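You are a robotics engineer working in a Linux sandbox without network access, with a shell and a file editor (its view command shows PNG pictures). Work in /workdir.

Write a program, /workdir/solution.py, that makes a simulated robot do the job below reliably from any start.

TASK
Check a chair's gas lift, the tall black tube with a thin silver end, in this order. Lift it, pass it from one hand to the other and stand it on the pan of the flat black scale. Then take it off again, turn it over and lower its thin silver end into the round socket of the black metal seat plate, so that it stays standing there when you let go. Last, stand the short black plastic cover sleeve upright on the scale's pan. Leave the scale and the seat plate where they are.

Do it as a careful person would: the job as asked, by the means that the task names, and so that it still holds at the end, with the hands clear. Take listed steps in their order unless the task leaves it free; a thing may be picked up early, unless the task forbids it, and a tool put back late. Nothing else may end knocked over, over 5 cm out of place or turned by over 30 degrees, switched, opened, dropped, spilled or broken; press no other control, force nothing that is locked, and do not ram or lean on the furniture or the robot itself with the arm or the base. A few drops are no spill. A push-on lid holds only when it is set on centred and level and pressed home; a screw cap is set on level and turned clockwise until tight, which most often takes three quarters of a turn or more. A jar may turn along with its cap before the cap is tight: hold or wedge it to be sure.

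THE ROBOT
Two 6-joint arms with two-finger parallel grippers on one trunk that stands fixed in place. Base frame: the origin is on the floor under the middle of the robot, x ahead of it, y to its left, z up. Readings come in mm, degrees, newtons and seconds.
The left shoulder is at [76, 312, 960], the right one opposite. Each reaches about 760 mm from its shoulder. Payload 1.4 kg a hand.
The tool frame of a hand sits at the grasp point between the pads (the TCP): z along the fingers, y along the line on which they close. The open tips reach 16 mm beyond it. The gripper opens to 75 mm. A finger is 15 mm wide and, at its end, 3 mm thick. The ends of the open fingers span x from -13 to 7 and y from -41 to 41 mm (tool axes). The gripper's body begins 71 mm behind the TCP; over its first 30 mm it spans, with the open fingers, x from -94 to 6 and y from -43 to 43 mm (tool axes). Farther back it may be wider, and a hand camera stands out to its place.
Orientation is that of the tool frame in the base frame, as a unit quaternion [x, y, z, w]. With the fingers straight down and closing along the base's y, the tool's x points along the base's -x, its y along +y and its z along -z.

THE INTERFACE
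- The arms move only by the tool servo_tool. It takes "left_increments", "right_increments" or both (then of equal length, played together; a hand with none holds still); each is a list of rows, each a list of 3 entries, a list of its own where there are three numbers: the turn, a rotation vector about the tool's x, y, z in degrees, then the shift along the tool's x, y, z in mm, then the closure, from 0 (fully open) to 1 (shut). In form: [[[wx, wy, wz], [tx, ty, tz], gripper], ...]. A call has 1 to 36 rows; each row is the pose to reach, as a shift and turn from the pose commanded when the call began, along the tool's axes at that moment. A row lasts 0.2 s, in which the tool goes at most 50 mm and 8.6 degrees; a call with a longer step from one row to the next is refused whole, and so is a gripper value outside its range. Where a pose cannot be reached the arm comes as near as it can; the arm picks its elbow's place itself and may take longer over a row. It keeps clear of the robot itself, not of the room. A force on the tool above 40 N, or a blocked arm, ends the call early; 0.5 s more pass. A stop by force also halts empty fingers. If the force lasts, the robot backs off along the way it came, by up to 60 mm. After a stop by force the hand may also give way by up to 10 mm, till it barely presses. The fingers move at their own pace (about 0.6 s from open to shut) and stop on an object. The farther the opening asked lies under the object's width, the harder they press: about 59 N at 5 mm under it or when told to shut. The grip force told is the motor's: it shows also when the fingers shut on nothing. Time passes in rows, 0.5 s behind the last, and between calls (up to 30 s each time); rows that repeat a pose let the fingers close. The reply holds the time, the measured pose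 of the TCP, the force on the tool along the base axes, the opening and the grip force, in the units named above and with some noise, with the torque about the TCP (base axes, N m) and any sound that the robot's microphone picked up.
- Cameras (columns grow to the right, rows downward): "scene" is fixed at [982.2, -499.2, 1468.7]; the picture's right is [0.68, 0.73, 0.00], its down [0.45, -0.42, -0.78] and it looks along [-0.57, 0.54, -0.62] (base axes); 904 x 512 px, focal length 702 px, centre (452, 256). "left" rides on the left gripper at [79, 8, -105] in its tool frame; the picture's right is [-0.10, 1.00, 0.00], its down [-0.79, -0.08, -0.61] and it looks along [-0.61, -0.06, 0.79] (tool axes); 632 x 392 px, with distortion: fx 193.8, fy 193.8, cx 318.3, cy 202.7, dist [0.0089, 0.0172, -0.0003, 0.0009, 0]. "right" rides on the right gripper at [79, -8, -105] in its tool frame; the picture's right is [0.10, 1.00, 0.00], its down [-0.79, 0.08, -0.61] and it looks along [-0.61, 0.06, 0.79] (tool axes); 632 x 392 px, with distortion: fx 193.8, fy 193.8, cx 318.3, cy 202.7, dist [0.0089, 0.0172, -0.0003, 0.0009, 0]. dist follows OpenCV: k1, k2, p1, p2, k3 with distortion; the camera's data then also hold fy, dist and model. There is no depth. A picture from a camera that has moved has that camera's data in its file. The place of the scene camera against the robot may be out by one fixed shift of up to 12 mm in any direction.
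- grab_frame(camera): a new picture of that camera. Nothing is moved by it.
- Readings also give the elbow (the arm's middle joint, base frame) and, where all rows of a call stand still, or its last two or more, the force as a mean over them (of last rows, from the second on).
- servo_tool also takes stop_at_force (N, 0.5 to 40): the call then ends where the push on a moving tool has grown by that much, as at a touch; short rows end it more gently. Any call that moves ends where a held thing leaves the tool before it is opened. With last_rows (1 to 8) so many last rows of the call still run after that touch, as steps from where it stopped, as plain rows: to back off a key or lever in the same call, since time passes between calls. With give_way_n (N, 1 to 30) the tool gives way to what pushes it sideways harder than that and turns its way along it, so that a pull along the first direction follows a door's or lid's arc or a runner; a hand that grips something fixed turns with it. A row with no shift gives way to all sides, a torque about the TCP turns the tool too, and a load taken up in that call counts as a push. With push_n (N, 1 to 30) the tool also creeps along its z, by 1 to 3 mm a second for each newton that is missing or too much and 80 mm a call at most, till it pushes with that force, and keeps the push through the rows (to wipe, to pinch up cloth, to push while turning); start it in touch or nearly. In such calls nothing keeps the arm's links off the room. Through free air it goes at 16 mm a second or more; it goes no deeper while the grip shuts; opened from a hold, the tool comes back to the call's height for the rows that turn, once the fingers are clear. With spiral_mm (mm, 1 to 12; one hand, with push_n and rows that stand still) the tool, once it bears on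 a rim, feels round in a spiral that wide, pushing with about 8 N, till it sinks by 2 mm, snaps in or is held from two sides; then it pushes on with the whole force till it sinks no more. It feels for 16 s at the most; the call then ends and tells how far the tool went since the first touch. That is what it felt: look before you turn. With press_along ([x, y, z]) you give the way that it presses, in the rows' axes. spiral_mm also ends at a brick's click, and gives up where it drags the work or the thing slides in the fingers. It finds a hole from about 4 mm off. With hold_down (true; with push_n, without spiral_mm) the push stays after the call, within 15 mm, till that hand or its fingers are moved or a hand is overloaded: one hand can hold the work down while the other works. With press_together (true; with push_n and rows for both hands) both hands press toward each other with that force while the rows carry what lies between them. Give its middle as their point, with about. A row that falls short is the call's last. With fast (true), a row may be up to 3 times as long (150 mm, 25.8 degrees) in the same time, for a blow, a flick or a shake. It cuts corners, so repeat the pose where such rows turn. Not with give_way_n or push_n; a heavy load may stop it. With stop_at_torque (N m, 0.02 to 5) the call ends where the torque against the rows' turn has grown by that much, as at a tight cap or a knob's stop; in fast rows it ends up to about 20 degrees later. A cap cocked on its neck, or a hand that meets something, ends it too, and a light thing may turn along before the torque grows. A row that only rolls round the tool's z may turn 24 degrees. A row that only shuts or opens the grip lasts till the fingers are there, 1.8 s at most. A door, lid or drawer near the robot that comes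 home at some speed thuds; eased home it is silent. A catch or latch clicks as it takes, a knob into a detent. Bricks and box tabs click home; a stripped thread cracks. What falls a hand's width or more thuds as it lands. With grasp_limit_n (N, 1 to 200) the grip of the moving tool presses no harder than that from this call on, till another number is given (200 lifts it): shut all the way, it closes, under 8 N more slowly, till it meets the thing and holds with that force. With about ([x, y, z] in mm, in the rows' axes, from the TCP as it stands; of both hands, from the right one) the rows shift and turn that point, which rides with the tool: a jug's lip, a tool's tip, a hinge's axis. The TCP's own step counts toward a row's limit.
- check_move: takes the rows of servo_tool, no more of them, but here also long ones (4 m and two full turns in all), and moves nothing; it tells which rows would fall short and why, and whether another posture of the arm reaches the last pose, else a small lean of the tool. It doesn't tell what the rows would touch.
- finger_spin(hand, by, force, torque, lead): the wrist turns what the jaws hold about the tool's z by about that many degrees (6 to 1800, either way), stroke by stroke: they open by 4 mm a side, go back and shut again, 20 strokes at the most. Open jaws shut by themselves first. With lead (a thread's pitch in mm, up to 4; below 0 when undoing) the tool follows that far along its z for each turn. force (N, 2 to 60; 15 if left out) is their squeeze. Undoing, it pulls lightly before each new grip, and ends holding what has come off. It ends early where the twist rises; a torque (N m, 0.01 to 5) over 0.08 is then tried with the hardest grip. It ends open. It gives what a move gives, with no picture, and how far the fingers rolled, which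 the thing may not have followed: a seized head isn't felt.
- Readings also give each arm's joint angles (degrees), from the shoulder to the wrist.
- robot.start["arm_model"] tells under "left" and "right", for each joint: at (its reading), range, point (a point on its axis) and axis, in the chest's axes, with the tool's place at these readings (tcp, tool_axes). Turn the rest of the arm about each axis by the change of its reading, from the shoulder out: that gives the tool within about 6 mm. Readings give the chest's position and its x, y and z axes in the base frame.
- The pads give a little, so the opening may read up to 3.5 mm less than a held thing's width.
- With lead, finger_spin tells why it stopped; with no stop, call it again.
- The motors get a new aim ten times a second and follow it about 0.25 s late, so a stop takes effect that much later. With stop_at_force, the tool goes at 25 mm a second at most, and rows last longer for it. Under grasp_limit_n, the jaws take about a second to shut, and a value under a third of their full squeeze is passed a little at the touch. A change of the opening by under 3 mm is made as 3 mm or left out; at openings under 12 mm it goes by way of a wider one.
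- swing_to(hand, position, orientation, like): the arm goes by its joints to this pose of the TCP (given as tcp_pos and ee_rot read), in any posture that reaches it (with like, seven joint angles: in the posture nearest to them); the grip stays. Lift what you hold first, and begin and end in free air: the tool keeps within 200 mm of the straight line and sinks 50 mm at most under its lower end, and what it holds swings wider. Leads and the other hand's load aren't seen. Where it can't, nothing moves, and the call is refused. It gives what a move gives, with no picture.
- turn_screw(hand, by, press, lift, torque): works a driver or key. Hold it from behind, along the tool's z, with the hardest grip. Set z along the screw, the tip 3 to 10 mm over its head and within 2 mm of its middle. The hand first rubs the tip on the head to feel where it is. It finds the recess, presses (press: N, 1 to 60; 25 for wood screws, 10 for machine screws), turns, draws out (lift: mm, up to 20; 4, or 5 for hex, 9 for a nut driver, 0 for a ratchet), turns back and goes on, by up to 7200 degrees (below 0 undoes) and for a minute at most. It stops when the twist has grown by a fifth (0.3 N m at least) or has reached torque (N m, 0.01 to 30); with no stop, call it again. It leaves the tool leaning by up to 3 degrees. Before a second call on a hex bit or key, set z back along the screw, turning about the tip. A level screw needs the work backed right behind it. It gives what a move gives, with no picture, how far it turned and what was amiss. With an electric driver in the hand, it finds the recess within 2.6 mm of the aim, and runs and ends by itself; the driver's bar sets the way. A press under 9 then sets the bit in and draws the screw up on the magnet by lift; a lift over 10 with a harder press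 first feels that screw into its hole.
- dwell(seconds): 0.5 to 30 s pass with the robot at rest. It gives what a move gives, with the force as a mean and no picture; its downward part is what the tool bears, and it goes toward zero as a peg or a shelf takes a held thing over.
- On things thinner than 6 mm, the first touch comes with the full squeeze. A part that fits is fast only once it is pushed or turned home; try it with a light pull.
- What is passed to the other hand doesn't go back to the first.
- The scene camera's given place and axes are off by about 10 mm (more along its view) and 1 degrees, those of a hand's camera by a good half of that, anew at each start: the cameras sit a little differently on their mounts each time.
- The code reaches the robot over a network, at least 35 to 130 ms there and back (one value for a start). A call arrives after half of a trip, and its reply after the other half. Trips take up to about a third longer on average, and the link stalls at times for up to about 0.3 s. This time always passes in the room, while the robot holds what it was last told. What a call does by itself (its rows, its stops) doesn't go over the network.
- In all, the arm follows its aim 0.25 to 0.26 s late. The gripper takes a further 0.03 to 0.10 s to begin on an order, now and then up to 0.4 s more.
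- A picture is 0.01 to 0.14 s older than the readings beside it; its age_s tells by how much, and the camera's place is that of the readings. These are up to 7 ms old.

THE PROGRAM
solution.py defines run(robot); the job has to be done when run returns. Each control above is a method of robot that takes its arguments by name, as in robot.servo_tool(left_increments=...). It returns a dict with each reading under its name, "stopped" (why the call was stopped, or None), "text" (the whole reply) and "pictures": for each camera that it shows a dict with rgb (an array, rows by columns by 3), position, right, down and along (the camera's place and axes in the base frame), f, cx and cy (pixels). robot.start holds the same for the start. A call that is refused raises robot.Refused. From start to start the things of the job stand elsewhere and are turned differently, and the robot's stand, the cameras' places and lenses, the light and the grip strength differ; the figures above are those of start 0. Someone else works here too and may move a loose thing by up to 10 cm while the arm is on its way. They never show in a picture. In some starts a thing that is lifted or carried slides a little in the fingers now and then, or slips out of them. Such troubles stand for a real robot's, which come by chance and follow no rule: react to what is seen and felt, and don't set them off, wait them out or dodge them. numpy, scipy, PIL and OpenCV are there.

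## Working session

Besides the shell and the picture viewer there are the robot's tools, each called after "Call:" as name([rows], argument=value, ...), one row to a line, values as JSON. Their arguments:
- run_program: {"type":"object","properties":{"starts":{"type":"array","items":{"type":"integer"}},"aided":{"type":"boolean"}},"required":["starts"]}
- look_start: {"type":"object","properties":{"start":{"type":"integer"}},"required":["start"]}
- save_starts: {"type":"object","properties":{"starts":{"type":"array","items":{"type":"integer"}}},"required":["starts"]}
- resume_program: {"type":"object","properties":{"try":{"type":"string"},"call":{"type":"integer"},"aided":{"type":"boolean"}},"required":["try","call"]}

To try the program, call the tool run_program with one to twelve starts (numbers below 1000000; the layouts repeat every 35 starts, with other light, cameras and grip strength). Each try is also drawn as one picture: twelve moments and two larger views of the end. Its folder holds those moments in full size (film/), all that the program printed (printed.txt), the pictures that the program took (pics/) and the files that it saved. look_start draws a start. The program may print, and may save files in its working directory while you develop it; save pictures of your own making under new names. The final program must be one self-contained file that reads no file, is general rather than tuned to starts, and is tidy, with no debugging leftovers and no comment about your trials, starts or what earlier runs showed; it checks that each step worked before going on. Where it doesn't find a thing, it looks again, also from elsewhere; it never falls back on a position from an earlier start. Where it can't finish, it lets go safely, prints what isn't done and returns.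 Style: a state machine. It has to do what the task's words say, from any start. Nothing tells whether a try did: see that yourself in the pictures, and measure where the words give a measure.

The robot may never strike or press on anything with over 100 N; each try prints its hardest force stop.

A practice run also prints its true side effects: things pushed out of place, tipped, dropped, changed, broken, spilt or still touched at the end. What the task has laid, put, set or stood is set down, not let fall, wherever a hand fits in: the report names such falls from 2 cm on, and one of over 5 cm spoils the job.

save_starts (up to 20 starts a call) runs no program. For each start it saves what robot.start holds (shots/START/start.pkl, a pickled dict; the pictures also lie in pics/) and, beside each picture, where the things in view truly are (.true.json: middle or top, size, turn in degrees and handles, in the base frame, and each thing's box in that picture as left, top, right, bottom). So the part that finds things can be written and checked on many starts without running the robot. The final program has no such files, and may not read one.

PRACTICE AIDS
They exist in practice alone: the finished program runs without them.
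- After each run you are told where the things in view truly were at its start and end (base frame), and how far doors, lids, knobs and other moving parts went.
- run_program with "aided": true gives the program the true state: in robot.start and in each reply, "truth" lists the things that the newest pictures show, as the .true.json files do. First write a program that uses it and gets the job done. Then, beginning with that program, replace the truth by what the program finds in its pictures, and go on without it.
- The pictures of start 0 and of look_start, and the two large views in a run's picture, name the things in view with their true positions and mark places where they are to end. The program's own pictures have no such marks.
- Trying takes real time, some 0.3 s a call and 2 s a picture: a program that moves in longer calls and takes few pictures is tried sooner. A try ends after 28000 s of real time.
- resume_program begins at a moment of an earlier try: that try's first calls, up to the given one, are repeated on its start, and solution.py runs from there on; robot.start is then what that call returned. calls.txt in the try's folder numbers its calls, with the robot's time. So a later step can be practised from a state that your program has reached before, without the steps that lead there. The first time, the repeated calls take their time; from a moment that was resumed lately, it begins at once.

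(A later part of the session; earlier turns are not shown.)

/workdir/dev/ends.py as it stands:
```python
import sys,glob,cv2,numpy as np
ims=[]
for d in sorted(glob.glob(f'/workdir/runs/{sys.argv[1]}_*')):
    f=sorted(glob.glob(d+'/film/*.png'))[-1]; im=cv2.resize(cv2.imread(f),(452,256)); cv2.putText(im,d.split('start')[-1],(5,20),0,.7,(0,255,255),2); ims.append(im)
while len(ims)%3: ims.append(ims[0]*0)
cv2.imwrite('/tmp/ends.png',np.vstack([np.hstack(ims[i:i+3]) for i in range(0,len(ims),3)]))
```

```bash
cd /workdir; sed -n 261,520p src/h_job.py
```

```text
        keep, cost = np.argsort(-taken)[:1500], laid - taken
        return self.place_for(arm, np.concatenate([spun(places[keep], spin + lean) for lean in LEANS]),
                              np.concatenate([cost[keep] + abs(lean) / 3 for lean in LEANS]))

    def stand_aside(self):
        """Stand the lift where the left hand can take it by the rod."""
        self.put(self.holder, self.free_place(self.holder, True, self.left, BY_THE_ROD[0][0]))
        return self.decide

    def lay_down(self):
        """Lay the lift on the table, to take it the other way round."""
        grip = min(self.grips_for_the_socket() if self.weighed else ROD_UP, key=lambda g: g[1])[0]
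        self.put(self.holder, self.free_place(self.holder, False, self.holder, grip))
        return self.decide

    def insert(self):
        """Lower the rod into the socket, with the left camera watching, and let go; failing that, take a new grip."""
        arm, lift, world = self.right, self.lift, self.world
        self.insertions += 1
        T = spun(world.seat(), SPINS) @ inverse(lift.local())
        stages = [(raised(T, 75), arm.carried()), (T, None), (backed(T, STANDOFF), None)]
        score = rate(world, arm, stages, strain(arm, T), gap=OPEN, other_q=self.PARKED)
        if not np.isfinite(score).any() or self.insertions % (self.INSERTIONS_PER_GRIP + 1) == 0:
            return self.lay_down
        spin = SPINS[score.argmax()]

        def goal(tip_height, aside=0.0):
            return shifted(spun(world.seat(tip_height), spin), aside) @ inverse(lift.local())

        points = along(world.seat(Plate.RIM_HEIGHT), np.linspace(30, Lift.LENGTH, 6))
        self.go(arm, arm.posture_for(goal(Plate.RIM_HEIGHT + HOVER))[0])
        self.watch(self.left, points, arm.posture_for(goal(Plate.RIM_HEIGHT))[0])
        self.sight(lift, *self.arms[::-1])
        self.find_socket(goal)
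        for _ in range(3):
            arm.line(goal(Plate.FLOOR_HEIGHT - 3), 7.0, free=False)
            play({arm: arm.shift_load(0.0)})
            arm.tremble()
            self.look(*self.arms)
            if np.linalg.norm(world.tip() - Plate.FLOOR_HEIGHT * UP) < 5:
                self.let_go(arm, world.seat(), 1.5)
                return self.decide
            if np.linalg.norm(world.tip()[:2]) > 15:
                break
        raise Trouble("the rod doesn't go home in the socket")

    def find_socket(self, goal, pecks=32):
        """Aim the rod's tip by sight and dip it; where it meets the rim, try again a little to the side.

        A tip that is pressed on the rim slides away from the shoulder, so the aim is a little short."""
        arm, world = self.right, self.world
        inward = unit((arm.kin.foot - world.seat()[:3, 3]) * [1, 1, 0])

        def postures(*heights):
            return [arm.posture_for(goal(Plate.RIM_HEIGHT + height, aside))[0] for height in heights]

        for peck in range(pecks):
            aside = 0.7 * inward + 0.8 * np.sqrt(peck) * turn_about(2, 137.5 * peck)[:, 0]
            for _ in range(5):
                arm.run_up(*postures(18, 5))
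                if np.linalg.norm((world.tip() - aside)[:2]) < 1.5:
                    self.look(*self.arms)
                    if np.linalg.norm((world.tip() - aside)[:2]) < 0.7:
                        break
            arm.go_on(*postures(world.tip()[2] - Plate.RIM_HEIGHT, -11))
            self.look(*self.arms)
            if world.tip()[2] < Plate.RIM_HEIGHT - 4 and np.linalg.norm(world.tip()[:2]) < 6:
                return
        raise Trouble("the rod doesn't find the socket")

    # -- the cover sleeve

    def cover_hold(self):
        """The best way to take the cover sleeve once the lift is in the socket: arm, score, grip, spin."""
        grips = ROUND_THE_COVER + FALLEN_COVER * (not upright(self.cover.world()))
        with self.world.supposing(self.lift, self.world.seat()):
            holds = [(arm, *self.hold_for(arm, self.cover, grips)) for arm in self.arms]
        return max(holds, key=lambda hold: hold[1])

    def cover_spot(self):
        """The point on which the cover sleeve stands or lies."""
        T = self.cover.world()
        return T[:3, 3] if upright(T) else apply(T, Cover.BALANCE * UP) - Cover.RADIUS * UP

    def rake_way(self):
        """A lying sleeve goes straight only along or across its axis: the one of those ways that leads most inward."""
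        ways = turn_about(2, [0, 90, 180, 270]) @ unit(self.cover.world()[:3, 2] * [1, 1, 0])
        return ways[(ways @ (self.right.kin.foot - self.cover_spot())).argmax()]

    def hook_for(self, grip):
        """The lift's pose, from the cover sleeve's spot, with the rod leaning into it or, if it lies, behind it."""
        arm, spot, stands = self.right, self.cover_spot(), upright(self.cover.world())
        outward, load = unit((spot - arm.kin.foot) * [1, 1, 0]), (self.lift.shape, grip)
        catch, slant = ((Cover.LENGTH - 20) * UP, 1 / 6) if stands else (Cover.RADIUS * UP - 66 * self.rake_way(), 1 / 2)
        leans = np.arange(0, 37, 3)
        tips = [pose(rot(lean * np.cross(outward, UP)), catch + slant * lean * outward) for lean in leans]
        hooks = np.concatenate([spun(tip @ pose(None, Lift.LENGTH * UP) @ HEAD_DOWN, SPINS) for tip in tips])
        T = pose(None, spot) @ hooks @ inverse(grip)
        cost = np.repeat(leans / 2, len(SPINS)) + strain(arm, T)
        score = rate(self.world, arm, [(T, load), (raised(T, HOVER), load)], cost, skip=self.cover, other_q=self.PARKED)
        return hooks[score.argmax()] if np.isfinite(score).any() and self.fetches < self.MOST_FETCHES else None

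    def nearer_spot(self, hook):
        """A spot on the bare table to which the cover sleeve can be drawn, and where it is easy to take."""
        world, start, stands, need = self.world, self.cover_spot(), upright(self.cover.world()), Cover.RADIUS + 8
        world.map_table(world.views["scene"])
        if stands:
            spots = world.cells[np.linalg.norm(world.cells - start, axis=1) < 220][::3]
        else:
            spots = start + np.arange(45, 100, 10)[:, None] * self.rake_way()
        spots = spots[(world.elbow_room(spots) > need * stands) & (world.off_flats((spots + start) / 2) > need)]
        if len(spots) == 0:
            return None
        shifts = np.array([pose(None, spot) for spot in spots])
        drawn = rate(world, self.right, [(shifts @ hook @ inverse(self.lift.local()), self.right.carried())],
                     np.linalg.norm(spots - start, axis=1) / 25, skip=self.cover, other_q=self.PARKED)
        if not stands:
            return spots[np.isfinite(drawn)][-1] if np.isfinite(drawn).any() else None
        places, cost = (shifts[:, None] @ spun(np.eye(4), SPINS)).reshape(-1, 4, 4), np.repeat(-drawn, len(SPINS))
        with world.supposing(self.lift, world.seat()):
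            score = np.max([self.rate_hold(arm, places, self.cover.shape, grip_of(51, 26, -4), cost) for arm in self.arms], axis=0)
        return places[score.argmax(), :3, 3] if np.isfinite(score).any() else None

    def fetch_cover(self):
        """Where the cover sleeve is too far off for a sure grip, catch it with the rod and draw it nearer."""
        arm, world, lift = self.right, self.world, self.lift
        hook = self.hook_for(lift.local()) if self.cover_hold()[1] < SURE_HOLD else None
        end = None if hook is None else self.nearer_spot(hook)
        if end is None:
            return self.insert
        self.fetches += 1

        def goal(spot, rise=0.0):
            return shifted(hook, spot + rise * UP) @ inverse(lift.local())

        start = self.cover_spot()
        self.go(arm, arm.posture_for(goal(start, HOVER + 15))[0])
        self.watch(self.left, along(shifted(hook, start), np.linspace(130, 330, 5)), arm.posture_for(goal(start))[0])
        for rise in (HOVER - 12, 0.0):
            self.sight(lift, arm, self.left)
            arm.line(goal(self.cover_spot(), rise), 8.0, free=rise > 0)
        self.look(*self.arms)
        miss = apply(lift.world(), Lift.LENGTH * UP) - apply(shifted(hook, self.cover_spot()), Lift.LENGTH * UP)
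        if miss[2] > 12 or np.linalg.norm(miss[:2]) > 30:
            raise Trouble("the rod hasn't caught the cover sleeve")
        self.park(self.left)
        arm.line(goal(end + 10 * unit(end - start)), 8.0)
        arm.line(goal(end), 6.0)
        arm.line(goal(end, HOVER + 15), 10.0)
        self.sight(world.rest(self.cover.shape, shifted(self.cover.world(), end - self.cover_spot()), 10), arm)
        return self.decide

    def take_cover(self):
        arm, _, grip, spin = self.cover_hold()
        if grip is None:
            return self.unseat
        self.take(arm, self.cover, grip, spin)
        return self.decide

    def unseat(self):
        """No hand reaches the cover sleeve, so take the lift out of the socket again to fetch it."""
        _, grip, spin = self.hold_for(self.right, self.lift, [way for way in ROD_DOWN if self.hook_for(way[0]) is not None])
        if grip is None:
            raise Trouble("the cover sleeve is out of reach")
        self.take(self.right, self.lift, grip, spin)
        return self.decide

    def stand_cover(self):
        try:
            place = self.place_for(self.holder, *self.pan_places(self.cover.shape, SPINS))
        except Trouble:
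            return self.lay_cover_down
        self.put(self.holder, place)
        self.covered = True
        return self.decide

    def lay_cover_down(self):
        """This grip can't stand the cover sleeve up, so lay it where it can be taken with a better one."""
        arm, good = self.holder, grip_of(51, 26, -4)
        for taker, grip in ((arm, good), (arm.other, good), (arm, grip_of(44, 0, -2)), (arm, grip_of(22, 0, -2, True))):
            try:
                place = self.free_place(arm, False, taker, grip)
            except Trouble:
                continue
            self.put(arm, place)
            return self.decide
        raise Trouble("there is no room to lay the cover sleeve down")

    # -- the end, and trouble

    def inspect(self):
        """With the hands clear, see that both things still stand where they should."""
        for arm in self.arms:
            self.park(arm)
        self.look(*self.arms)
        for arm, body in ((self.right, self.lift), (self.left, self.cover)):
            if not self.world.confirms(body):
                self.watch(arm, along(body.world(), np.linspace(0.3, 1.5, 4) * body.shape.BALANCE), arm.other.q)
                self.sight(body, arm)
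                self.park(arm)
        return None if self.world.in_socket() and self.world.on_pan(self.cover) else self.decide

    def recover(self):
        """Let things come to rest, free the hands and see how things stand."""
        self.left.wait(5)
        for arm in self.arms:
            if arm.load is not None and not arm.holds():
                self.world.forget(arm.load)
                arm.load, arm.bearing = None, 0.0
        for arm in sorted(self.arms, key=lambda a: a.load is not None):
            if arm.load is not None:
                arm.bear_again()
            elif arm.closure:
                arm.grip(0.0)
            if self.world.missing() or clearance(self.world, arm, arm.q) < 25:
                self.draw_back(arm)
        self.look(*self.arms)
        return self.decide if self.holder is None else self.check_load

    def check_load(self):
        """See how a load is held; one that stayed standing while the fingers slid up it is let go there."""
        arm, body = self.holder, self.holder.load
        self.look(*self.arms)
        T, foot = levelled(body.shape, body.world())
        rise = foot[2] - self.world.ground(body.shape, foot[None])[0]
        if self.world.confirms(body) and body.world()[2, 2] > 0.98 and rise < 12:
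            self.set_down(arm, raised(T, -rise))
        return self.decide

    def give_up(self):
        """Set down what is held, take the hands away and tell what is left to do."""
        arm = self.holder
        if arm is not None:
            with suppress(*self.mishaps):
                grip = arm.load.local()
                self.put(arm, self.free_place(arm, arm.load.shape.LENGTH < 100, arm, grip))
        if self.holder is not None:
            with suppress(*self.mishaps):
                self.touch_down(arm, arm.load.world(), np.arange(15, 400, 15))
            self.world.forget(arm.load)
            arm.load, arm.bearing = None, 0.0
        for arm in self.arms:
            with suppress(*self.mishaps):
                arm.grip(0.0)
                self.draw_back(arm)
                self.park(arm)
        steps = {"passing the gas lift from hand to hand": self.passed, "standing it on the scale": self.weighed,
                 "standing it in the socket": self.seated, "standing the cover sleeve on the scale": self.covered}
        print("Not done:", "; ".join(step for step, done in steps.items() if not done) or "the last check")


def run(robot):
    Job(robot).run()
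```

```bash
cd /workdir; cat src/[a-h]_*.py > solution.py; python3 -m py_compile solution.py; cp solution.py dev/final_037.py; awk 'length>130' solution.py | wc -l; python3 -m pyflakes solution.py 2>&1 | head; cat dev/drop.py; cat dev/hooks.py | head -80
```

```text
5
python3.13: No module named pyflakes

# ---- practice only: lets a load fall once, part way through a carry
class _Dropper:
    def __init__(s,robot):
        s._r=robot; s.start=robot.start; s.Refused=robot.Refused
        s.rng=np.random.default_rng(int(abs(robot.start['left_tcp_pos'][0]*10+robot.start['right_tcp_pos'][1]*1000+robot.start['right_tcp_pos'][2]*100000)))
        s.state=s.rng.choice(_WHEN); s.done=False
    def __getattr__(s,name): return getattr(s._r,name)
    def servo_tool(s,**k):
        keys=[x for x in k if x.endswith('increments')]; job=_job[0]
        if not s.done and job and _state[0]==s.state and len(keys)==1 and job.holder is not None and keys[0].startswith(job.holder.name) and len(k[keys[0]])>=20 and job.holder.bearing==1:
            rows=k[keys[0]]; r=int(s.rng.integers(5,len(rows)-3)); s.done=True
            s._r.servo_tool(**{keys[0]:rows[:r]+[[rows[r-1][0],rows[r-1][1],0.0]]*2})
            out=dict(s._r.servo_tool(**{keys[0]:[[[0,0,0],[0,0,0],1.0]]*4})); out['stopped']=f'INJECTED row {r} of {len(rows)}'
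            return out
        return s._r.servo_tool(**k)
_WHEN=['pass_over','weigh','lay_down','lay_down','insert','insert','stand_cover','stand_cover']
_run0=run
def run(robot): _run0(_Dropper(robot))

# ---- development hooks
import traceback as _tb, functools as _ft, sys as _sys
np.set_printoptions(suppress=True,linewidth=200,precision=1)
import builtins as _bi
_dbg=[]
def print(*a):
    _dbg.append(' '.join(map(str,a)))
    e=_sys.exc_info()[1]
    if e is not None and not isinstance(e,Trouble): _dbg.append('  '+_tb.format_exc().replace('\n','\n  '))
def _f(v): return '['+' '.join(f'{x:.1f}' for x in np.ravel(v))+']'
_look=World.look
def _hook_look(W,*c):
    t0=_tm.process_time(); out=_look(W,*c); r=W.robot; n=len(r.log)-1
    tr={}
    for e in r.log[-len(c)-1:]:
        for t in e[2].get('truth',[]): tr[t['name']]=t
    s=f'  L{n} '+''.join(x[0] for x in W.views)+' '+' '.join(k.name[:2]+':'+'/'.join('-' if a is None else f'{a*100:.0f}' for a in [W.shown(b,v) for v in W.views.values()]) for k,b in W.things.items())
    held=any(a.load is not None for a in W.arms.values())
    for k,name,mid in((Lift,'gas lift',145),(Cover,'gas lift cover',31)):
        if k in W.things and (k is Lift)!=(Lift in W.things and Plate in W.things and W.in_socket() and (held or W.things[Lift].parent is None and _state[0] in('take_cover','stand_cover','inspect'))):
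            b=W.things[k]; T=b.world(); p=apply(T,[0,0,mid]); s+=f' | {_f(p)} t{angle_between(T[:3,2],UP):.1f}'
            if name in tr: s+=f" err {_f(p-tr[name]['centre'])} {tr[name]['tilt']}"
            if b.parent: G=inverse(b.local()); s+=f' s{G[2,3]:.0f} dip{-np.degrees(np.arcsin(G[2,2])):.0f} dep{G[:2,3]@unit(G[:2,2]):.0f}'
            if k is Lift and T[2,2]<-.9 and Plate in W.things: s+=' tip '+_f(W.tip())
    print(s+f' {_tm.process_time()-t0:.1f}s')
    cv2.imwrite(f'v{n:03d}.jpg',np.hstack([cv2.copyMakeBorder(draw(v,W.sightings,z=1),0,512-v.rgb.shape[0],0,0,0) for v in W.views.values()])[...,::-1])
    return out
World.look=_hook_look
def _wrap(cls,name,after=None,before=None):
    f=getattr(cls,name)
    @_ft.wraps(f)
    def g(s,*a,**k):
        if before: before(s,*a)
        out=f(s,*a,**k)
        if after: after(s,out,*a)
        return out
    setattr(cls,name,g)
def _pose_err(a,T): H=a.hand.world(); return _f(H[:3,3]-T[:3,3])+_f(rotvec(H[:3,:3]@T[:3,:3].T))
def _tip(a):
    if a.load is not None and isinstance(a.load.shape,Lift) and a.load.world()[2,2]<-.9: return ' tip '+_f(_job[0].world.tip())
    return ''
_wrap(Arm,'line',lambda a,o,T,*r:print(f'  {len(a.robot.log)-1} line',a.name[0],_pose_err(a,T)+_tip(a)))
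_wrap(Arm,'grip',lambda a,o,c:print(f'  {len(a.robot.log)-1} grip',a.name[0],c,a.gap))
_wrap(Arm,'follow',lambda a,o,p,mm=28,*r:mm>20 and print(f'  {len(a.robot.log)-1} go',a.name[0],len(p),np.round(p[-1]).astype(int).tolist(),_pose_err(a,a.pose_at(p[-1]))))
_wrap(Hands,'hold_for',lambda s,o,a,*r:print('  hold',a.name,round(o[0],1),None if o[1] is None else _f(inverse(o[1])[:3,3])+f' dip {-np.degrees(np.arcsin(inverse(o[1])[2,2])):.0f}'))
_wrap(World,'find',lambda s,o,sh,*r:print('  find',sh.name,round(o[0],2),_f(o[1][:3,3])+_f(o[1][:3,2])))
_wrap(World,'reconsider',lambda s,o:o and print('  reconsidered'))
_wrap(World,'calibrate_mount',lambda s,o,a,v:print('  mount',a.name,round(o,2),_f(a.mount.root@a.mount.z)))
_state=['']; _job=[None]
def _enter(s,n):
    _state[0]=n; print('STATE',n,len(s.left.robot.log)-1,'t',max(e[2].get('t',0) for e in s.left.robot.log))
for _n in 'survey search chart take_lift pass_over weigh stand_aside lay_down insert fetch_cover unseat take_cover stand_cover inspect recover drag_lift lay_cover_down check_load give_up'.split():
    _wrap(Job,_n,before=lambda s,_n=_n:_enter(s,_n))
def run(robot):
    robot=Recorder(robot); job=None
    try:
        job=_job[0]=Job(robot); job.run()
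    except Exception: print('EXC',_tb.format_exc().splitlines()[-1]); print('  '+_tb.format_exc().replace('\n','\n  '))
    finally:
        robot.save()
        if job:
            W=job.world; cv2.imwrite('bare.png',W.bare.T[::-1,::-1].astype(np.uint8)*255)
            for a in job.arms: print(' ',a.name,'law',_f(a.law.T*10),'err',_f(a.error))
        open('dbg.txt','w').write('\n'.join(_dbg)+'\n')
        _bi.print('\n'.join(l[:110] for l in _dbg if not l.startswith((' ','STATE'))).replace('The gas lift is weighed and stands in the socket; the cover sleeve stands on the scale.','OK')[-600:])
```

Call:
run_program(starts=[230,231,232,233,234,235,236,237,238,239,240,241])

```text
start 230: the program ran to its end; ended at 546 s after 302 calls; force stops 0; side effects: none; picture: runs/037_start230/film.png
truly, at the start (base frame, mm): gas lift middle [505.0, 293.0, 860.0], turned 59.0 degrees; parts scale pan top [492.0, 40.0, 733.0], turned -90.0 degrees; gas lift socket top [537.0, -175.0, 746.0], turned 177.0 degrees; gas lift cover middle [721.0, 30.0, 746.0], turned -119.0 degrees; height lever middle [356.0, -165.0, 746.0], turned to -0.0 degrees (shut 0.0, open 6.0); parts scale tare button middle [388.0, -15.0, 734.0], slid to -0.0 (shut 0.0, open 2.0); parts scale middle [474.0, 40.0, 724.0], turned -90.0 degrees; tilt tension knob middle [532.0, -272.0, 764.0], turned to 0.0 degrees (shut 0.0, open 720.0); seat plate middle [535.0, -220.0, 746.0], turned 177.0 degrees
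truly, at the end (base frame, mm): gas lift middle [538.0, -175.0, 890.0], turned 82.0 degrees; gas lift socket top [538.0, -175.0, 746.0], turned 177.0 degrees; gas lift cover middle [499.0, 35.0, 764.0], turned -135.0 degrees
truly, parts that move: height lever turns from 0 (shut) to 6 (open) degrees: -0 at the start, -0 to -0 on the way, -0 at the end; parts scale tare button slides from 0 (shut) to 2 (open) mm: -0 at the start, -0 to -0 on the way, -0 at the end; tilt tension knob turns from 0 (shut) to 720 (open) degrees: 0 at the start, 0 to 0 on the way, 0 at the end; inner sleeve of the cover slides from 0 (shut) to 46 (open) mm: -0 at the start, -0 to -0 on the way, -0 at the end; middle sleeve of the cover slides from 0 (shut) to 46 (open) mm: -0 at the start, -0 to -0 on the way, -0 at the end; pack release turns from 0 (shut) to 12 (open) degrees: -0 at the start, -0 to -0 on the way, -0 at the end; driver bit turns from 0 (shut) to 360 (open) degrees: -0 at the start, -0 to -0 on the way, -0 at the end; direction slide slides from 0 (shut) to 12 (open) mm: 0 at the start, 0 to 0 on the way, 0 at the end
Trouble in take_lift: stopped in row 8 (right hand): the held thing left the tool; the commanded pose is now the measured one
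Trouble in insert: stopped in row 5 (right hand): the held thing left the tool; the commanded pose is now the measured one
Trouble in take_lift: stopped in row 6 (right hand): the held thing left the tool; the commanded pose is now the measured one
The gas lift is weighed and stands in the socket; the cover sleeve stands on the scale.

start 231: the program ran to its end; ended at 441 s after 235 calls; force stops 0; side effects: none; picture: runs/037_start231/film.png
truly, at the start (base frame, mm): gas lift middle [296.0, 139.0, 860.0], turned 27.0 degrees; parts scale pan top [408.0, -29.0, 733.0], turned -90.0 degrees; gas lift socket top [496.0, -328.0, 746.0], turned 52.0 degrees; gas lift cover middle [611.0, -28.0, 746.0], turned 33.0 degrees; tilt tension knob middle [419.0, -268.0, 764.0], turned to 0.0 degrees (shut 0.0, open 720.0); parts scale tare button middle [304.0, -84.0, 734.0], slid to -0.0 (shut 0.0, open 2.0); seat plate middle [460.0, -300.0, 746.0], turned 52.0 degrees; parts scale middle [390.0, -29.0, 724.0], turned -90.0 degrees; height lever middle [606.0, -184.0, 746.0], turned to -0.0 degrees (shut 0.0, open 6.0); inner sleeve of the cover middle [611.0, -28.0, 762.0], slid to -0.0 (shut 0.0, open 46.0); middle sleeve of the cover middle [611.0, -28.0, 754.0], slid to -0.0 (shut 0.0, open 46.0)
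truly, at the end (base frame, mm): gas lift middle [496.0, -328.0, 891.0], turned 5.0 degrees; parts scale pan top [408.0, -29.0, 733.0], turned -90.0 degrees; gas lift socket top [496.0, -328.0, 746.0], turned 52.0 degrees; gas lift cover middle [415.0, -36.0, 764.0], turned 17.0 degrees; tilt tension knob middle [419.0, -268.0, 764.0], turned to 0.0 degrees (shut 0.0, open 720.0)
truly, parts that move: tilt tension knob turns from 0 (shut) to 720 (open) degrees: 0 at the start, 0 to 0 on the way, 0 at the end; parts scale tare button slides from 0 (shut) to 2 (open) mm: -0 at the start, -0 to -0 on the way, -0 at the end; height lever turns from 0 (shut) to 6 (open) degrees: -0 at the start, -0 to -0 on the way, -0 at the end; inner sleeve of the cover slides from 0 (shut) to 46 (open) mm: -0 at the start, -0 to -0 on the way, -0 at the end; middle sleeve of the cover slides from 0 (shut) to 46 (open) mm: -0 at the start, -0 to -0 on the way, -0 at the end; driver bit turns from 0 (shut) to 360 (open) degrees: -0 at the start, -0 to -0 on the way, -0 at the end; pack release turns from 0 (shut) to 12 (open) degrees: -0 at the start, -0 to -0 on the way, -0 at the end; top drawer slides from 0 (shut) to 380 (open) mm: 0 at the start, 0 to 0 on the way, 0 at the end
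The gas lift is weighed and stands in the socket; the cover sleeve stands on the scale.

start 232: the program ran to its end; ended at 324 s after 173 calls; force stops 0; side effects: none; picture: runs/037_start232/film.png
truly, at the start (base frame, mm): gas lift middle [461.0, 187.0, 860.0], turned -106.0 degrees; parts scale pan top [458.0, -43.0, 733.0], turned -90.0 degrees; gas lift socket top [501.0, -289.0, 746.0], turned -130.0 degrees; gas lift cover middle [745.0, 20.0, 746.0], turned 153.0 degrees; parts scale tare button middle [354.0, -98.0, 734.0], slid to -0.0 (shut 0.0, open 2.0); parts scale middle [440.0, -43.0, 724.0], turned -90.0 degrees; height lever middle [385.0, -428.0, 746.0], turned to -0.0 degrees (shut 0.0, open 6.0); seat plate middle [536.0, -318.0, 746.0], turned -130.0 degrees; tilt tension knob middle [576.0, -352.0, 764.0], turned to 0.0 degrees (shut 0.0, open 720.0)
truly, at the end (base frame, mm): gas lift middle [501.0, -289.0, 892.0], turned -175.0 degrees; parts scale pan top [458.0, -43.0, 733.0], turned -90.0 degrees; gas lift socket top [501.0, -289.0, 746.0], turned -130.0 degrees; gas lift cover middle [463.0, -49.0, 764.0], turned 134.0 degrees; height lever middle [385.0, -428.0, 746.0], turned to -0.0 degrees (shut 0.0, open 6.0)
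truly, parts that move: parts scale tare button slides from 0 (shut) to 2 (open) mm: -0 at the start, -0 to -0 on the way, -0 at the end; height lever turns from 0 (shut) to 6 (open) degrees: -0 at the start, -0 to -0 on the way, -0 at the end; tilt tension knob turns from 0 (shut) to 720 (open) degrees: 0 at the start, 0 to 0 on the way, 0 at the end; inner sleeve of the cover slides from 0 (shut) to 46 (open) mm: -0 at the start, -0 to -0 on the way, -0 at the end; middle sleeve of the cover slides from 0 (shut) to 46 (open) mm: -0 at the start, -0 to -0 on the way, -0 at the end; top drawer slides from 0 (shut) to 380 (open) mm: 0 at the start, 0 to 0 on the way, 0 at the end; pack release turns from 0 (shut) to 12 (open) degrees: -0 at the start, -0 to -0 on the way, -0 at the end; driver bit turns from 0 (shut) to 360 (open) degrees: -0 at the start, -0 to -0 on the way, -0 at the end
The gas lift is weighed and stands in the socket; the cover sleeve stands on the scale.

start 233: the program ran to its end; ended at 810 s after 355 calls; force stops 0; side effects: none; picture: runs/037_start233/film.png
truly, at the start (base frame, mm): gas lift middle [484.0, 108.0, 860.0], turned 88.0 degrees; parts scale pan top [508.0, -31.0, 733.0], turned -90.0 degrees; gas lift socket top [596.0, -268.0, 746.0], turned 148.0 degrees; gas lift cover middle [758.0, -1.0, 746.0], turned -70.0 degrees; height lever middle [442.0, -172.0, 746.0], turned to -0.0 degrees (shut 0.0, open 6.0); parts scale tare button middle [404.0, -86.0, 734.0], slid to -0.0 (shut 0.0, open 2.0); parts scale middle [490.0, -31.0, 724.0], turned -90.0 degrees; tilt tension knob middle [544.0, -350.0, 764.0], turned to 0.0 degrees (shut 0.0, open 720.0); seat plate middle [572.0, -306.0, 746.0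], turned 148.0 degrees
truly, at the end (base frame, mm): gas lift middle [596.0, -268.0, 891.0], turned -21.0 degrees; parts scale pan top [506.0, -32.0, 733.0], turned -91.0 degrees; gas lift socket top [596.0, -268.0, 746.0], turned 148.0 degrees; gas lift cover middle [477.0, -36.0, 764.0], turned -84.0 degrees
truly, parts that move: height lever turns from 0 (shut) to 6 (open) degrees: -0 at the start, -0 to -0 on the way, -0 at the end; parts scale tare button slides from 0 (shut) to 2 (open) mm: -0 at the start, -0 to -0 on the way, -0 at the end; tilt tension knob turns from 0 (shut) to 720 (open) degrees: 0 at the start, 0 to 0 on the way, 0 at the end; inner sleeve of the cover slides from 0 (shut) to 46 (open) mm: -0 at the start, -0 to -0 on the way, -0 at the end; middle sleeve of the cover slides from 0 (shut) to 46 (open) mm: -0 at the start, -0 to -0 on the way, -0 at the end; top drawer slides from 0 (shut) to 380 (open) mm: 0 at the start, 0 to 0 on the way, 0 at the end; driver bit turns from 0 (shut) to 360 (open) degrees: -0 at the start, -0 to -0 on the way, -0 at the end; direction slide slides from 0 (shut) to 12 (open) mm: 0 at the start, 0 to 0 on the way, 0 at the end
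Trouble in take_cover: the right fingers didn't close on the cover sleeve
Trouble in take_cover: the cover sleeve isn't seen where it should be
The gas lift is weighed and stands in the socket; the cover sleeve stands on the scale.

start 234: the program ran to its end; ended at 664 s after 345 calls; force stops 0; side effects: lift cover tipped; picture: runs/037_start234/film.png
truly, at the start (base frame, mm): gas lift middle [526.0, 244.0, 860.0], turned 79.0 degrees; parts scale pan top [458.0, -4.0, 733.0], turned -90.0 degrees; gas lift socket top [516.0, -362.0, 746.0], turned -7.0 degrees; gas lift cover middle [674.0, -26.0, 746.0], turned -18.0 degrees; parts scale tare button middle [354.0, -59.0, 734.0], slid to -0.0 (shut 0.0, open 2.0); tilt tension knob middle [527.0, -265.0, 764.0], turned to 0.0 degrees (shut 0.0, open 720.0); parts scale middle [440.0, -4.0, 724.0], turned -90.0 degrees; seat plate middle [521.0, -317.0, 746.0], turned -7.0 degrees
truly, at the end (base frame, mm): gas lift middle [514.0, -361.0, 890.0], turned 18.0 degrees; parts scale pan top [458.0, -4.0, 733.0], turned -90.0 degrees; gas lift socket top [515.0, -361.0, 746.0], turned -6.0 degrees; gas lift cover middle [382.0, -475.0, 749.0], turned -176.0 degrees; middle sleeve of the cover middle [383.0, -488.0, 749.0], slid to 5.4 (shut 0.0, open 46.0); inner sleeve of the cover middle [383.0, -497.0, 749.0], slid to 0.1 (shut 0.0, open 46.0)
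truly, parts that move: parts scale tare button slides from 0 (shut) to 2 (open) mm: -0 at the start, -0 to -0 on the way, -0 at the end; tilt tension knob turns from 0 (shut) to 720 (open) degrees: 0 at the start, 0 to 0 on the way, 0 at the end; inner sleeve of the cover slides from 0 (shut) to 46 (open) mm: -0 at the start, -0 to 0.1 on the way, 0.1 at the end; middle sleeve of the cover slides from 0 (shut) to 46 (open) mm: -0 at the start, -0 to 5.4 on the way, 5.4 at the end; height lever turns from 0 (shut) to 6 (open) degrees: -0 at the start, -0 to -0 on the way, -0 at the end; top drawer slides from 0 (shut) to 380 (open) mm: 0 at the start, 0 to 0 on the way, 0 at the end; middle drawer slides from 0 (shut) to 380 (open) mm: 0 at the start, 0 to 0 on the way, 0 at the end; driver bit turns from 0 (shut) to 360 (open) degrees: -0 at the start, -0 to -0 on the way, -0 at the end
Trouble in stand_cover: stopped in row 6 (right hand): the held thing left the tool; the commanded pose is now the measured one
Trouble in lay_cover_down: stopped in row 16 (right hand): the arm was blocked (hand on something outside); the commanded pose is now the measured one
Trouble in lay_cover_down: there is no room to lay the cover sleeve down
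Trouble in lay_cover_down: there is no room to lay the cover sleeve down
Trouble in lay_cover_down: there is no room to lay the cover sleeve down
Trouble in lay_cover_down: there is no room to lay the cover sleeve down
Trouble in lay_cover_down: there is no room to lay the cover sleeve down
Trouble in lay_cover_down: there is no room to lay the cover sleeve down
Trouble in lay_cover_down: there is no room to lay the cover sleeve down
Trouble in lay_cover_down: there is no room to lay the cover sleeve down
Trouble in lay_cover_down: there is no room to lay the cover sleeve down
Trouble in lay_cover_down: there is no room to lay the cover sleeve down
Trouble in lay_cover_down: there is no room to lay the cover sleeve down
Trouble in lay_cover_down: there is no room to lay the cover sleeve down
Trouble in lay_cover_down: there is no room to lay the cover sleeve down
Trouble in lay_cover_down: there is no room to lay the cover sleeve down
Trouble in lay_cover_down: there is no room to lay the cover sleeve down
Trouble in lay_cover_down: there is no room to lay the cover sleeve down
Trouble in lay_cover_down: there is no room to lay the cover sleeve down
Not done: standing the cover sleeve on the scale

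start 235: the program ran to its end; ended at 328 s after 178 calls; force stops 0; side effects: none; picture: runs/037_start235/film.png
truly, at the start (base frame, mm): gas lift middle [492.0, 288.0, 860.0], turned 113.0 degrees; parts scale pan top [489.0, 40.0, 733.0], turned -90.0 degrees; gas lift socket top [383.0, -256.0, 746.0], turned -14.0 degrees; gas lift cover middle [663.0, 42.0, 746.0], turned 120.0 degrees; tilt tension knob middle [407.0, -162.0, 764.0], turned to 0.0 degrees (shut 0.0, open 720.0); parts scale tare button middle [385.0, -15.0, 734.0], slid to -0.0 (shut 0.0, open 2.0); seat plate middle [394.0, -212.0, 746.0], turned -14.0 degrees; parts scale middle [471.0, 40.0, 724.0], turned -90.0 degrees
truly, at the end (base frame, mm): gas lift middle [384.0, -256.0, 890.0], turned 6.0 degrees; parts scale pan top [489.0, 40.0, 733.0], turned -90.0 degrees; gas lift socket top [384.0, -256.0, 746.0], turned -14.0 degrees; gas lift cover middle [496.0, 34.0, 764.0], turned 135.0 degrees
truly, parts that move: tilt tension knob turns from 0 (shut) to 720 (open) degrees: 0 at the start, 0 to 0 on the way, 0 at the end; parts scale tare button slides from 0 (shut) to 2 (open) mm: -0 at the start, -0 to -0 on the way, -0 at the end; height lever turns from 0 (shut) to 6 (open) degrees: -0 at the start, -0 to -0 on the way, -0 at the end; inner sleeve of the cover slides from 0 (shut) to 46 (open) mm: -0 at the start, -0 to -0 on the way, -0 at the end; middle sleeve of the cover slides from 0 (shut) to 46 (open) mm: -0 at the start, -0 to -0 on the way, -0 at the end; top drawer slides from 0 (shut) to 380 (open) mm: 0 at the start, 0 to 0 on the way, 0 at the end; pack release turns from 0 (shut) to 12 (open) degrees: -0 at the start, -0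 to -0 on the way, -0 at the end
The gas lift is weighed and stands in the socket; the cover sleeve stands on the scale.

start 236: the program ran to its end; ended at 529 s after 260 calls; force stops 0; side effects: none; picture: runs/037_start236/film.png
truly, at the start (base frame, mm): gas lift middle [473.0, 186.0, 860.0], turned 18.0 degrees; parts scale pan top [458.0, -5.0, 733.0], turned -90.0 degrees; gas lift socket top [390.0, -312.0, 746.0], turned 5.0 degrees; gas lift cover middle [734.0, 36.0, 746.0], turned -40.0 degrees; tilt tension knob middle [382.0, -215.0, 764.0], turned to 0.0 degrees (shut 0.0, open 720.0); parts scale tare button middle [354.0, -60.0, 734.0], slid to -0.0 (shut 0.0, open 2.0); seat plate middle [386.0, -267.0, 746.0], turned 5.0 degrees; parts scale middle [440.0, -5.0, 724.0], turned -90.0 degrees; height lever middle [570.0, -297.0, 746.0], turned to -0.0 degrees (shut 0.0, open 6.0)
truly, at the end (base frame, mm): gas lift middle [390.0, -312.0, 889.0], turned 87.0 degrees; parts scale pan top [458.0, -5.0, 733.0], turned -90.0 degrees; gas lift socket top [390.0, -312.0, 746.0], turned 5.0 degrees; gas lift cover middle [466.0, -11.0, 764.0], turned -47.0 degrees; tilt tension knob middle [382.0, -215.0, 764.0], turned to 0.0 degrees (shut 0.0, open 720.0)
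truly, parts that move: tilt tension knob turns from 0 (shut) to 720 (open) degrees: 0 at the start, 0 to 0 on the way, 0 at the end; parts scale tare button slides from 0 (shut) to 2 (open) mm: -0 at the start, -0 to -0 on the way, -0 at the end; height lever turns from 0 (shut) to 6 (open) degrees: -0 at the start, -0 to -0 on the way, -0 at the end; inner sleeve of the cover slides from 0 (shut) to 46 (open) mm: -0 at the start, -0 to -0 on the way, -0 at the end; middle sleeve of the cover slides from 0 (shut) to 46 (open) mm: -0 at the start, -0 to -0 on the way, -0 at the end; top drawer slides from 0 (shut) to 380 (open) mm: 0 at the start, 0 to 0 on the way, 0 at the end; driver bit turns from 0 (shut) to 360 (open) degrees: -0 at the start, -0 to -0 on the way, -0 at the end; pack release turns from 0 (shut) to 12 (open) degrees: -0 at the start, -0 to -0 on the way, -0 at the end
Trouble in take_cover: the cover sleeve has been moved
Trouble in take_cover: stopped in row 7 (left hand): the held thing left the tool; the commanded pose is now the measured one
The gas lift is weighed and stands in the socket; the cover sleeve stands on the scale.

start 237: the program ran to its end; ended at 337 s after 186 calls; force stops 0; side effects: none; picture: runs/037_start237/film.png
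truly, at the start (base frame, mm): gas lift middle [482.0, 298.0, 860.0], turned -26.0 degrees; parts scale pan top [421.0, 40.0, 733.0], turned -90.0 degrees; gas lift socket top [466.0, -278.0, 746.0], turned 84.0 degrees; gas lift cover middle [586.0, -2.0, 746.0], turned 146.0 degrees; parts scale tare button middle [317.0, -15.0, 734.0], slid to -0.0 (shut 0.0, open 2.0); tilt tension knob middle [369.0, -267.0, 764.0], turned to 0.0 degrees (shut 0.0, open 720.0); height lever middle [486.0, -98.0, 746.0], turned to -0.0 degrees (shut 0.0, open 6.0); parts scale middle [403.0, 40.0, 724.0], turned -90.0 degrees; seat plate middle [421.0, -273.0, 746.0], turned 84.0 degrees; inner sleeve of the cover middle [586.0, -2.0, 762.0], slid to -0.0 (shut 0.0, open 46.0); middle sleeve of the cover middle [586.0, -2.0, 754.0], slid to -0.0 (shut 0.0, open 46.0)
truly, at the end (base frame, mm): gas lift middle [466.0, -278.0, 891.0], turned 156.0 degrees; parts scale pan top [421.0, 40.0, 733.0], turned -90.0 degrees; gas lift socket top [466.0, -278.0, 746.0], turned 84.0 degrees; gas lift cover middle [426.0, 34.0, 764.0], turned 140.0 degrees; tilt tension knob middle [370.0, -268.0, 764.0], turned to 0.0 degrees (shut 0.0, open 720.0); seat plate middle [421.0, -273.0, 746.0], turned 84.0 degrees
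truly, parts that move: parts scale tare button slides from 0 (shut) to 2 (open) mm: -0 at the start, -0 to -0 on the way, -0 at the end; tilt tension knob turns from 0 (shut) to 720 (open) degrees: 0 at the start, 0 to 0 on the way, 0 at the end; height lever turns from 0 (shut) to 6 (open) degrees: -0 at the start, -0 to -0 on the way, -0 at the end; inner sleeve of the cover slides from 0 (shut) to 46 (open) mm: -0 at the start, -0 to -0 on the way, -0 at the end; middle sleeve of the cover slides from 0 (shut) to 46 (open) mm: -0 at the start, -0 to -0 on the way, -0 at the end; driver bit turns from 0 (shut) to 360 (open) degrees: -0 at the start, -0 to -0 on the way, -0 at the end; pack release turns from 0 (shut) to 12 (open) degrees: -0 at the start, -0 to -0 on the way, -0 at the end; driver trigger slides from 0 (shut) to 7 (open) mm: -0 at the start, -0 to -0 on the way, -0 at the end
The gas lift is weighed and stands in the socket; the cover sleeve stands on the scale.

start 238: the program ran to its end; ended at 447 s after 245 calls; force stops 0; side effects: none; picture: runs/037_start238/film.png
truly, at the start (base frame, mm): gas lift middle [404.0, 126.0, 860.0], turned -38.0 degrees; parts scale pan top [426.0, -10.0, 733.0], turned -90.0 degrees; gas lift socket top [448.0, -270.0, 746.0], turned 143.0 degrees; gas lift cover middle [625.0, 42.0, 746.0], turned -7.0 degrees; height lever middle [304.0, -160.0, 746.0], turned to -0.0 degrees (shut 0.0, open 6.0); parts scale tare button middle [322.0, -65.0, 734.0], slid to -0.0 (shut 0.0, open 2.0); tilt tension knob middle [389.0, -347.0, 764.0], turned to 0.0 degrees (shut 0.0, open 720.0); seat plate middle [421.0, -306.0, 746.0], turned 143.0 degrees; parts scale middle [408.0, -10.0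, 724.0], turned -90.0 degrees
truly, at the end (base frame, mm): gas lift middle [448.0, -270.0, 891.0], turned 154.0 degrees; gas lift socket top [448.0, -270.0, 746.0], turned 143.0 degrees; gas lift cover middle [432.0, -15.0, 764.0], turned -22.0 degrees; tilt tension knob middle [389.0, -347.0, 764.0], turned to 0.0 degrees (shut 0.0, open 720.0); seat plate middle [421.0, -306.0, 746.0], turned 143.0 degrees
truly, parts that move: height lever turns from 0 (shut) to 6 (open) degrees: -0 at the start, -0 to -0 on the way, -0 at the end; parts scale tare button slides from 0 (shut) to 2 (open) mm: -0 at the start, -0 to -0 on the way, -0 at the end; tilt tension knob turns from 0 (shut) to 720 (open) degrees: 0 at the start, 0 to 0 on the way, 0 at the end; inner sleeve of the cover slides from 0 (shut) to 46 (open) mm: -0 at the start, -0 to -0 on the way, -0 at the end; middle sleeve of the cover slides from 0 (shut) to 46 (open) mm: -0 at the start, -0 to -0 on the way, -0 at the end; top drawer slides from 0 (shut) to 380 (open) mm: 0 at the start, 0 to 0 on the way, 0 at the end; middle drawer slides from 0 (shut) to 380 (open) mm: 0 at the start, 0 to 0 on the way, 0 at the end; pack release turns from 0 (shut) to 12 (open) degrees: -0 at the start, -0 to -0 on the way, -0 at the end
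Trouble in take_lift: stopped in row 6 (left hand): the held thing left the tool; the commanded pose is now the measured one
Trouble in take_lift: stopped in row 7 (left hand): the held thing left the tool; the commanded pose is now the measured one
The gas lift is weighed and stands in the socket; the cover sleeve stands on the scale.

start 239: the program ran to its end; ended at 360 s after 191 calls; force stops 0; side effects: none; picture: runs/037_start239/film.png
truly, at the start (base frame, mm): gas lift middle [458.0, 134.0, 860.0], turned 161.0 degrees; parts scale pan top [458.0, -27.0, 733.0], turned -90.0 degrees; gas lift socket top [427.0, -251.0, 746.0], turned -154.0 degrees; gas lift cover middle [658.0, -124.0, 746.0], turned 174.0 degrees; parts scale tare button middle [354.0, -82.0, 734.0], slid to -0.0 (shut 0.0, open 2.0); height lever middle [265.0, -331.0, 746.0], turned to -0.0 degrees (shut 0.0, open 6.0); parts scale middle [440.0, -27.0, 724.0], turned -90.0 degrees; seat plate middle [447.0, -291.0, 746.0], turned -154.0 degrees; tilt tension knob middle [470.0, -338.0, 764.0], turned to 0.0 degrees (shut 0.0, open 720.0)
truly, at the end (base frame, mm): gas lift middle [427.0, -251.0, 891.0], turned -60.0 degrees; gas lift socket top [427.0, -250.0, 746.0], turned -154.0 degrees; gas lift cover middle [467.0, -24.0, 764.0], turned -153.0 degrees; height lever middle [265.0, -330.0, 746.0], turned to -0.0 degrees (shut 0.0, open 6.0); tilt tension knob middle [470.0, -338.0, 764.0], turned to 0.0 degrees (shut 0.0, open 720.0)
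truly, parts that move: parts scale tare button slides from 0 (shut) to 2 (open) mm: -0 at the start, -0 to -0 on the way, -0 at the end; height lever turns from 0 (shut) to 6 (open) degrees: -0 at the start, -0 to -0 on the way, -0 at the end; tilt tension knob turns from 0 (shut) to 720 (open) degrees: 0 at the start, 0 to 0 on the way, 0 at the end; inner sleeve of the cover slides from 0 (shut) to 46 (open) mm: -0 at the start, -0 to -0 on the way, -0 at the end; middle sleeve of the cover slides from 0 (shut) to 46 (open) mm: -0 at the start, -0 to -0 on the way, -0 at the end; driver bit turns from 0 (shut) to 360 (open) degrees: -0 at the start, -0 to -0 on the way, -0 at the end; top drawer slides from 0 (shut) to 380 (open) mm: 0 at the start, 0 to 0 on the way, 0 at the end; pack release turns from 0 (shut) to 12 (open) degrees: -0 at the start, -0 to -0 on the way, -0 at the end
The gas lift is weighed and stands in the socket; the cover sleeve stands on the scale.

start 240: the program ran to its end; ended at 368 s after 195 calls; force stops 0; side effects: none; picture: runs/037_start240/film.png
truly, at the start (base frame, mm): gas lift middle [431.0, 210.0, 860.0], turned 171.0 degrees; parts scale pan top [457.0, 40.0, 733.0], turned -90.0 degrees; gas lift socket top [536.0, -247.0, 746.0], turned 61.0 degrees; gas lift cover middle [741.0, 50.0, 746.0], turned 52.0 degrees; tilt tension knob middle [452.0, -200.0, 764.0], turned to 0.0 degrees (shut 0.0, open 720.0); parts scale tare button middle [353.0, -15.0, 734.0], slid to -0.0 (shut 0.0, open 2.0); seat plate middle [497.0, -225.0, 746.0], turned 61.0 degrees; parts scale middle [439.0, 40.0, 724.0], turned -90.0 degrees; height lever middle [625.0, -89.0, 746.0], turned to -0.0 degrees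 (shut 0.0, open 6.0)
truly, at the end (base frame, mm): gas lift middle [536.0, -247.0, 889.0], turned -111.0 degrees; gas lift socket top [536.0, -247.0, 746.0], turned 61.0 degrees; gas lift cover middle [465.0, 34.0, 764.0], turned 31.0 degrees
truly, parts that move: tilt tension knob turns from 0 (shut) to 720 (open) degrees: 0 at the start, 0 to 0 on the way, 0 at the end; parts scale tare button slides from 0 (shut) to 2 (open) mm: -0 at the start, -0 to -0 on the way, -0 at the end; height lever turns from 0 (shut) to 6 (open) degrees: -0 at the start, -0 to -0 on the way, -0 at the end; inner sleeve of the cover slides from 0 (shut) to 46 (open) mm: -0 at the start, -0 to -0 on the way, -0 at the end; middle sleeve of the cover slides from 0 (shut) to 46 (open) mm: -0 at the start, -0 to -0 on the way, -0 at the end; top drawer slides from 0 (shut) to 380 (open) mm: 0 at the start, 0 to 0 on the way, 0 at the end; middle drawer slides from 0 (shut) to 380 (open) mm: 0 at the start, 0 to 0 on the way, 0 at the end; pack release turns from 0 (shut) to 12 (open) degrees: -0 at the start, -0 to -0 on the way, -0 at the end
Trouble in take_cover: the cover sleeve has been moved
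The gas lift is weighed and stands in the socket; the cover sleeve stands on the scale.

start 241: the program ran to its end; ended at 362 s after 193 calls; force stops 0; side effects: none; picture: runs/037_start241/film.png
truly, at the start (base frame, mm): gas lift middle [428.0, 143.0, 860.0], turned -81.0 degrees; parts scale pan top [458.0, -15.0, 733.0], turned -90.0 degrees; gas lift socket top [474.0, -318.0, 746.0], turned 74.0 degrees; gas lift cover middle [641.0, 33.0, 746.0], turned -25.0 degrees; parts scale tare button middle [354.0, -70.0, 734.0], slid to -0.0 (shut 0.0, open 2.0); tilt tension knob middle [381.0, -292.0, 764.0], turned to 0.0 degrees (shut 0.0, open 720.0); parts scale middle [440.0, -15.0, 724.0], turned -90.0 degrees; seat plate middle [431.0, -306.0, 746.0], turned 74.0 degrees; height lever middle [523.0, -144.0, 746.0], turned to -0.0 degrees (shut 0.0, open 6.0)
truly, at the end (base frame, mm): gas lift middle [474.0, -318.0, 891.0], turned 163.0 degrees; gas lift socket top [474.0, -318.0, 746.0], turned 74.0 degrees; gas lift cover middle [464.0, -20.0, 764.0], turned -37.0 degrees; tilt tension knob middle [381.0, -292.0, 764.0], turned to 0.0 degrees (shut 0.0, open 720.0); seat plate middle [431.0, -306.0, 746.0], turned 74.0 degrees
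truly, parts that move: parts scale tare button slides from 0 (shut) to 2 (open) mm: -0 at the start, -0 to -0 on the way, -0 at the end; tilt tension knob turns from 0 (shut) to 720 (open) degrees: 0 at the start, 0 to 0 on the way, 0 at the end; height lever turns from 0 (shut) to 6 (open) degrees: -0 at the start, -0 to -0 on the way, -0 at the end; inner sleeve of the cover slides from 0 (shut) to 46 (open) mm: -0 at the start, -0 to -0 on the way, -0 at the end; middle sleeve of the cover slides from 0 (shut) to 46 (open) mm: -0 at the start, -0 to -0 on the way, -0 at the end; top drawer slides from 0 (shut) to 380 (open) mm: 0 at the start, 0 to 0 on the way, 0 at the end; pack release turns from 0 (shut) to 12 (open) degrees: -0 at the start, -0 to -0 on the way, -0 at the end; driver bit turns from 0 (shut) to 360 (open) degrees: -0 at the start, -0 to -0 on the way, -0 at the end
The gas lift is weighed and stands in the socket; the cover sleeve stands on the scale.
```

```bash
cd /workdir; python3 dev/ends.py 037; cat runs/037_start234/printed.txt | head -5; ls runs/037_start234 runs/037_start234/film; sed -n '1,400p' runs/037_start234/calls.txt | tail -120 | cut -c1-200
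```

```text
Trouble in stand_cover: stopped in row 6 (right hand): the held thing left the tool; the commanded pose is now the measured one
Trouble in lay_cover_down: stopped in row 16 (right hand): the arm was blocked (hand on something outside); the commanded pose is now the measured one
Trouble in lay_cover_down: there is no room to lay the cover sleeve down
Trouble in lay_cover_down: there is no room to lay the cover sleeve down
Trouble in lay_cover_down: there is no room to lay the cover sleeve down
runs/037_start234:
calls.txt
film
film.png
pics
printed.txt
solution.py

runs/037_start234/film:
00_0s.png
01_98s.png
02_224s.png
03_322s.png
04_399s.png
05_444s.png
06_502s.png
07_543s.png
08_581s.png
09_595s.png
10_620s.png
11_664s.png
226 442.8 s swing_to
227 442.9 s grab_frame
228 443.0 s grab_frame
229 443.1 s grab_frame
230 443.9 s grab_frame
231 444.1 s grab_frame
232 444.1 s grab_frame
233 456.7 s servo_tool
234 457.5 s swing_to
235 457.6 s grab_frame
236 457.7 s grab_frame
237 457.8 s grab_frame
238 458.6 s grab_frame
239 458.7 s grab_frame
240 458.8 s grab_frame
241 470.9 s servo_tool
242 471.7 s swing_to
243 471.8 s grab_frame
244 471.9 s grab_frame
245 472.0 s grab_frame
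246 472.8 s grab_frame
247 472.9 s grab_frame
248 473.0 s grab_frame
249 485.0 s servo_tool
250 485.8 s swing_to
251 485.9 s grab_frame
252 485.9 s grab_frame
253 486.1 s grab_frame
254 486.9 s grab_frame
255 487.0 s grab_frame
256 487.1 s grab_frame
257 499.6 s servo_tool
258 500.4 s swing_to
259 500.4 s grab_frame
260 500.6 s grab_frame
261 500.6 s grab_frame
262 501.7 s grab_frame
263 501.8 s grab_frame
264 501.9 s grab_frame
265 513.9 s servo_tool
266 514.6 s swing_to
267 514.7 s grab_frame
268 514.8 s grab_frame
269 514.9 s grab_frame
270 515.7 s grab_frame
271 515.8 s grab_frame
272 515.9 s grab_frame
273 527.4 s servo_tool
274 528.2 s swing_to
275 528.3 s grab_frame
276 528.4 s grab_frame
277 528.5 s grab_frame
278 529.3 s grab_frame
279 529.4 s grab_frame
280 529.5 s grab_frame
281 540.9 s servo_tool
282 541.7 s swing_to
283 541.8 s grab_frame
284 541.9 s grab_frame
285 542.0 s grab_frame
286 542.8 s grab_frame
287 542.9 s grab_frame
288 543.0 s grab_frame
289 554.0 s servo_tool
290 554.8 s swing_to
291 554.9 s grab_frame
292 555.0 s grab_frame
293 555.1 s grab_frame
294 555.9 s grab_frame
295 556.0 s grab_frame
296 556.1 s grab_frame
297 567.2 s servo_tool
298 568.1 s swing_to
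299 568.2 s grab_frame
300 568.3 s grab_frame
301 568.4 s grab_frame
302 569.1 s grab_frame
303 569.2 s grab_frame
304 569.4 s grab_frame
305 580.1 s servo_tool
306 580.9 s swing_to
307 581.0 s grab_frame
308 581.0 s grab_frame
309 581.1 s grab_frame
310 581.9 s grab_frame
311 582.0 s grab_frame
312 582.1 s grab_frame
313 592.9 s servo_tool
314 593.7 s swing_to
315 593.8 s grab_frame
316 593.9 s grab_frame
317 594.0 s grab_frame
318 594.8 s grab_frame
319 594.9 s grab_frame
320 595.0 s grab_frame
321 606.1 s servo_tool
322 606.9 s swing_to
323 607.0 s grab_frame
324 607.1 s grab_frame
325 607.2 s grab_frame
326 607.9 s grab_frame
327 608.0 s grab_frame
328 608.1 s grab_frame
329 619.1 s servo_tool
330 619.9 s swing_to
331 620.0 s grab_frame
332 620.0 s grab_frame
333 620.1 s grab_frame
334 621.1 s grab_frame
335 621.2 s grab_frame
336 621.3 s grab_frame
337 635.3 s servo_tool
338 638.5 s servo_tool
339 641.7 s servo_tool
340 644.9 s servo_tool
341 647.3 s servo_tool
342 649.1 s servo_tool
343 650.9 s servo_tool
344 654.9 s servo_tool
345 663.5 s servo_tool
```

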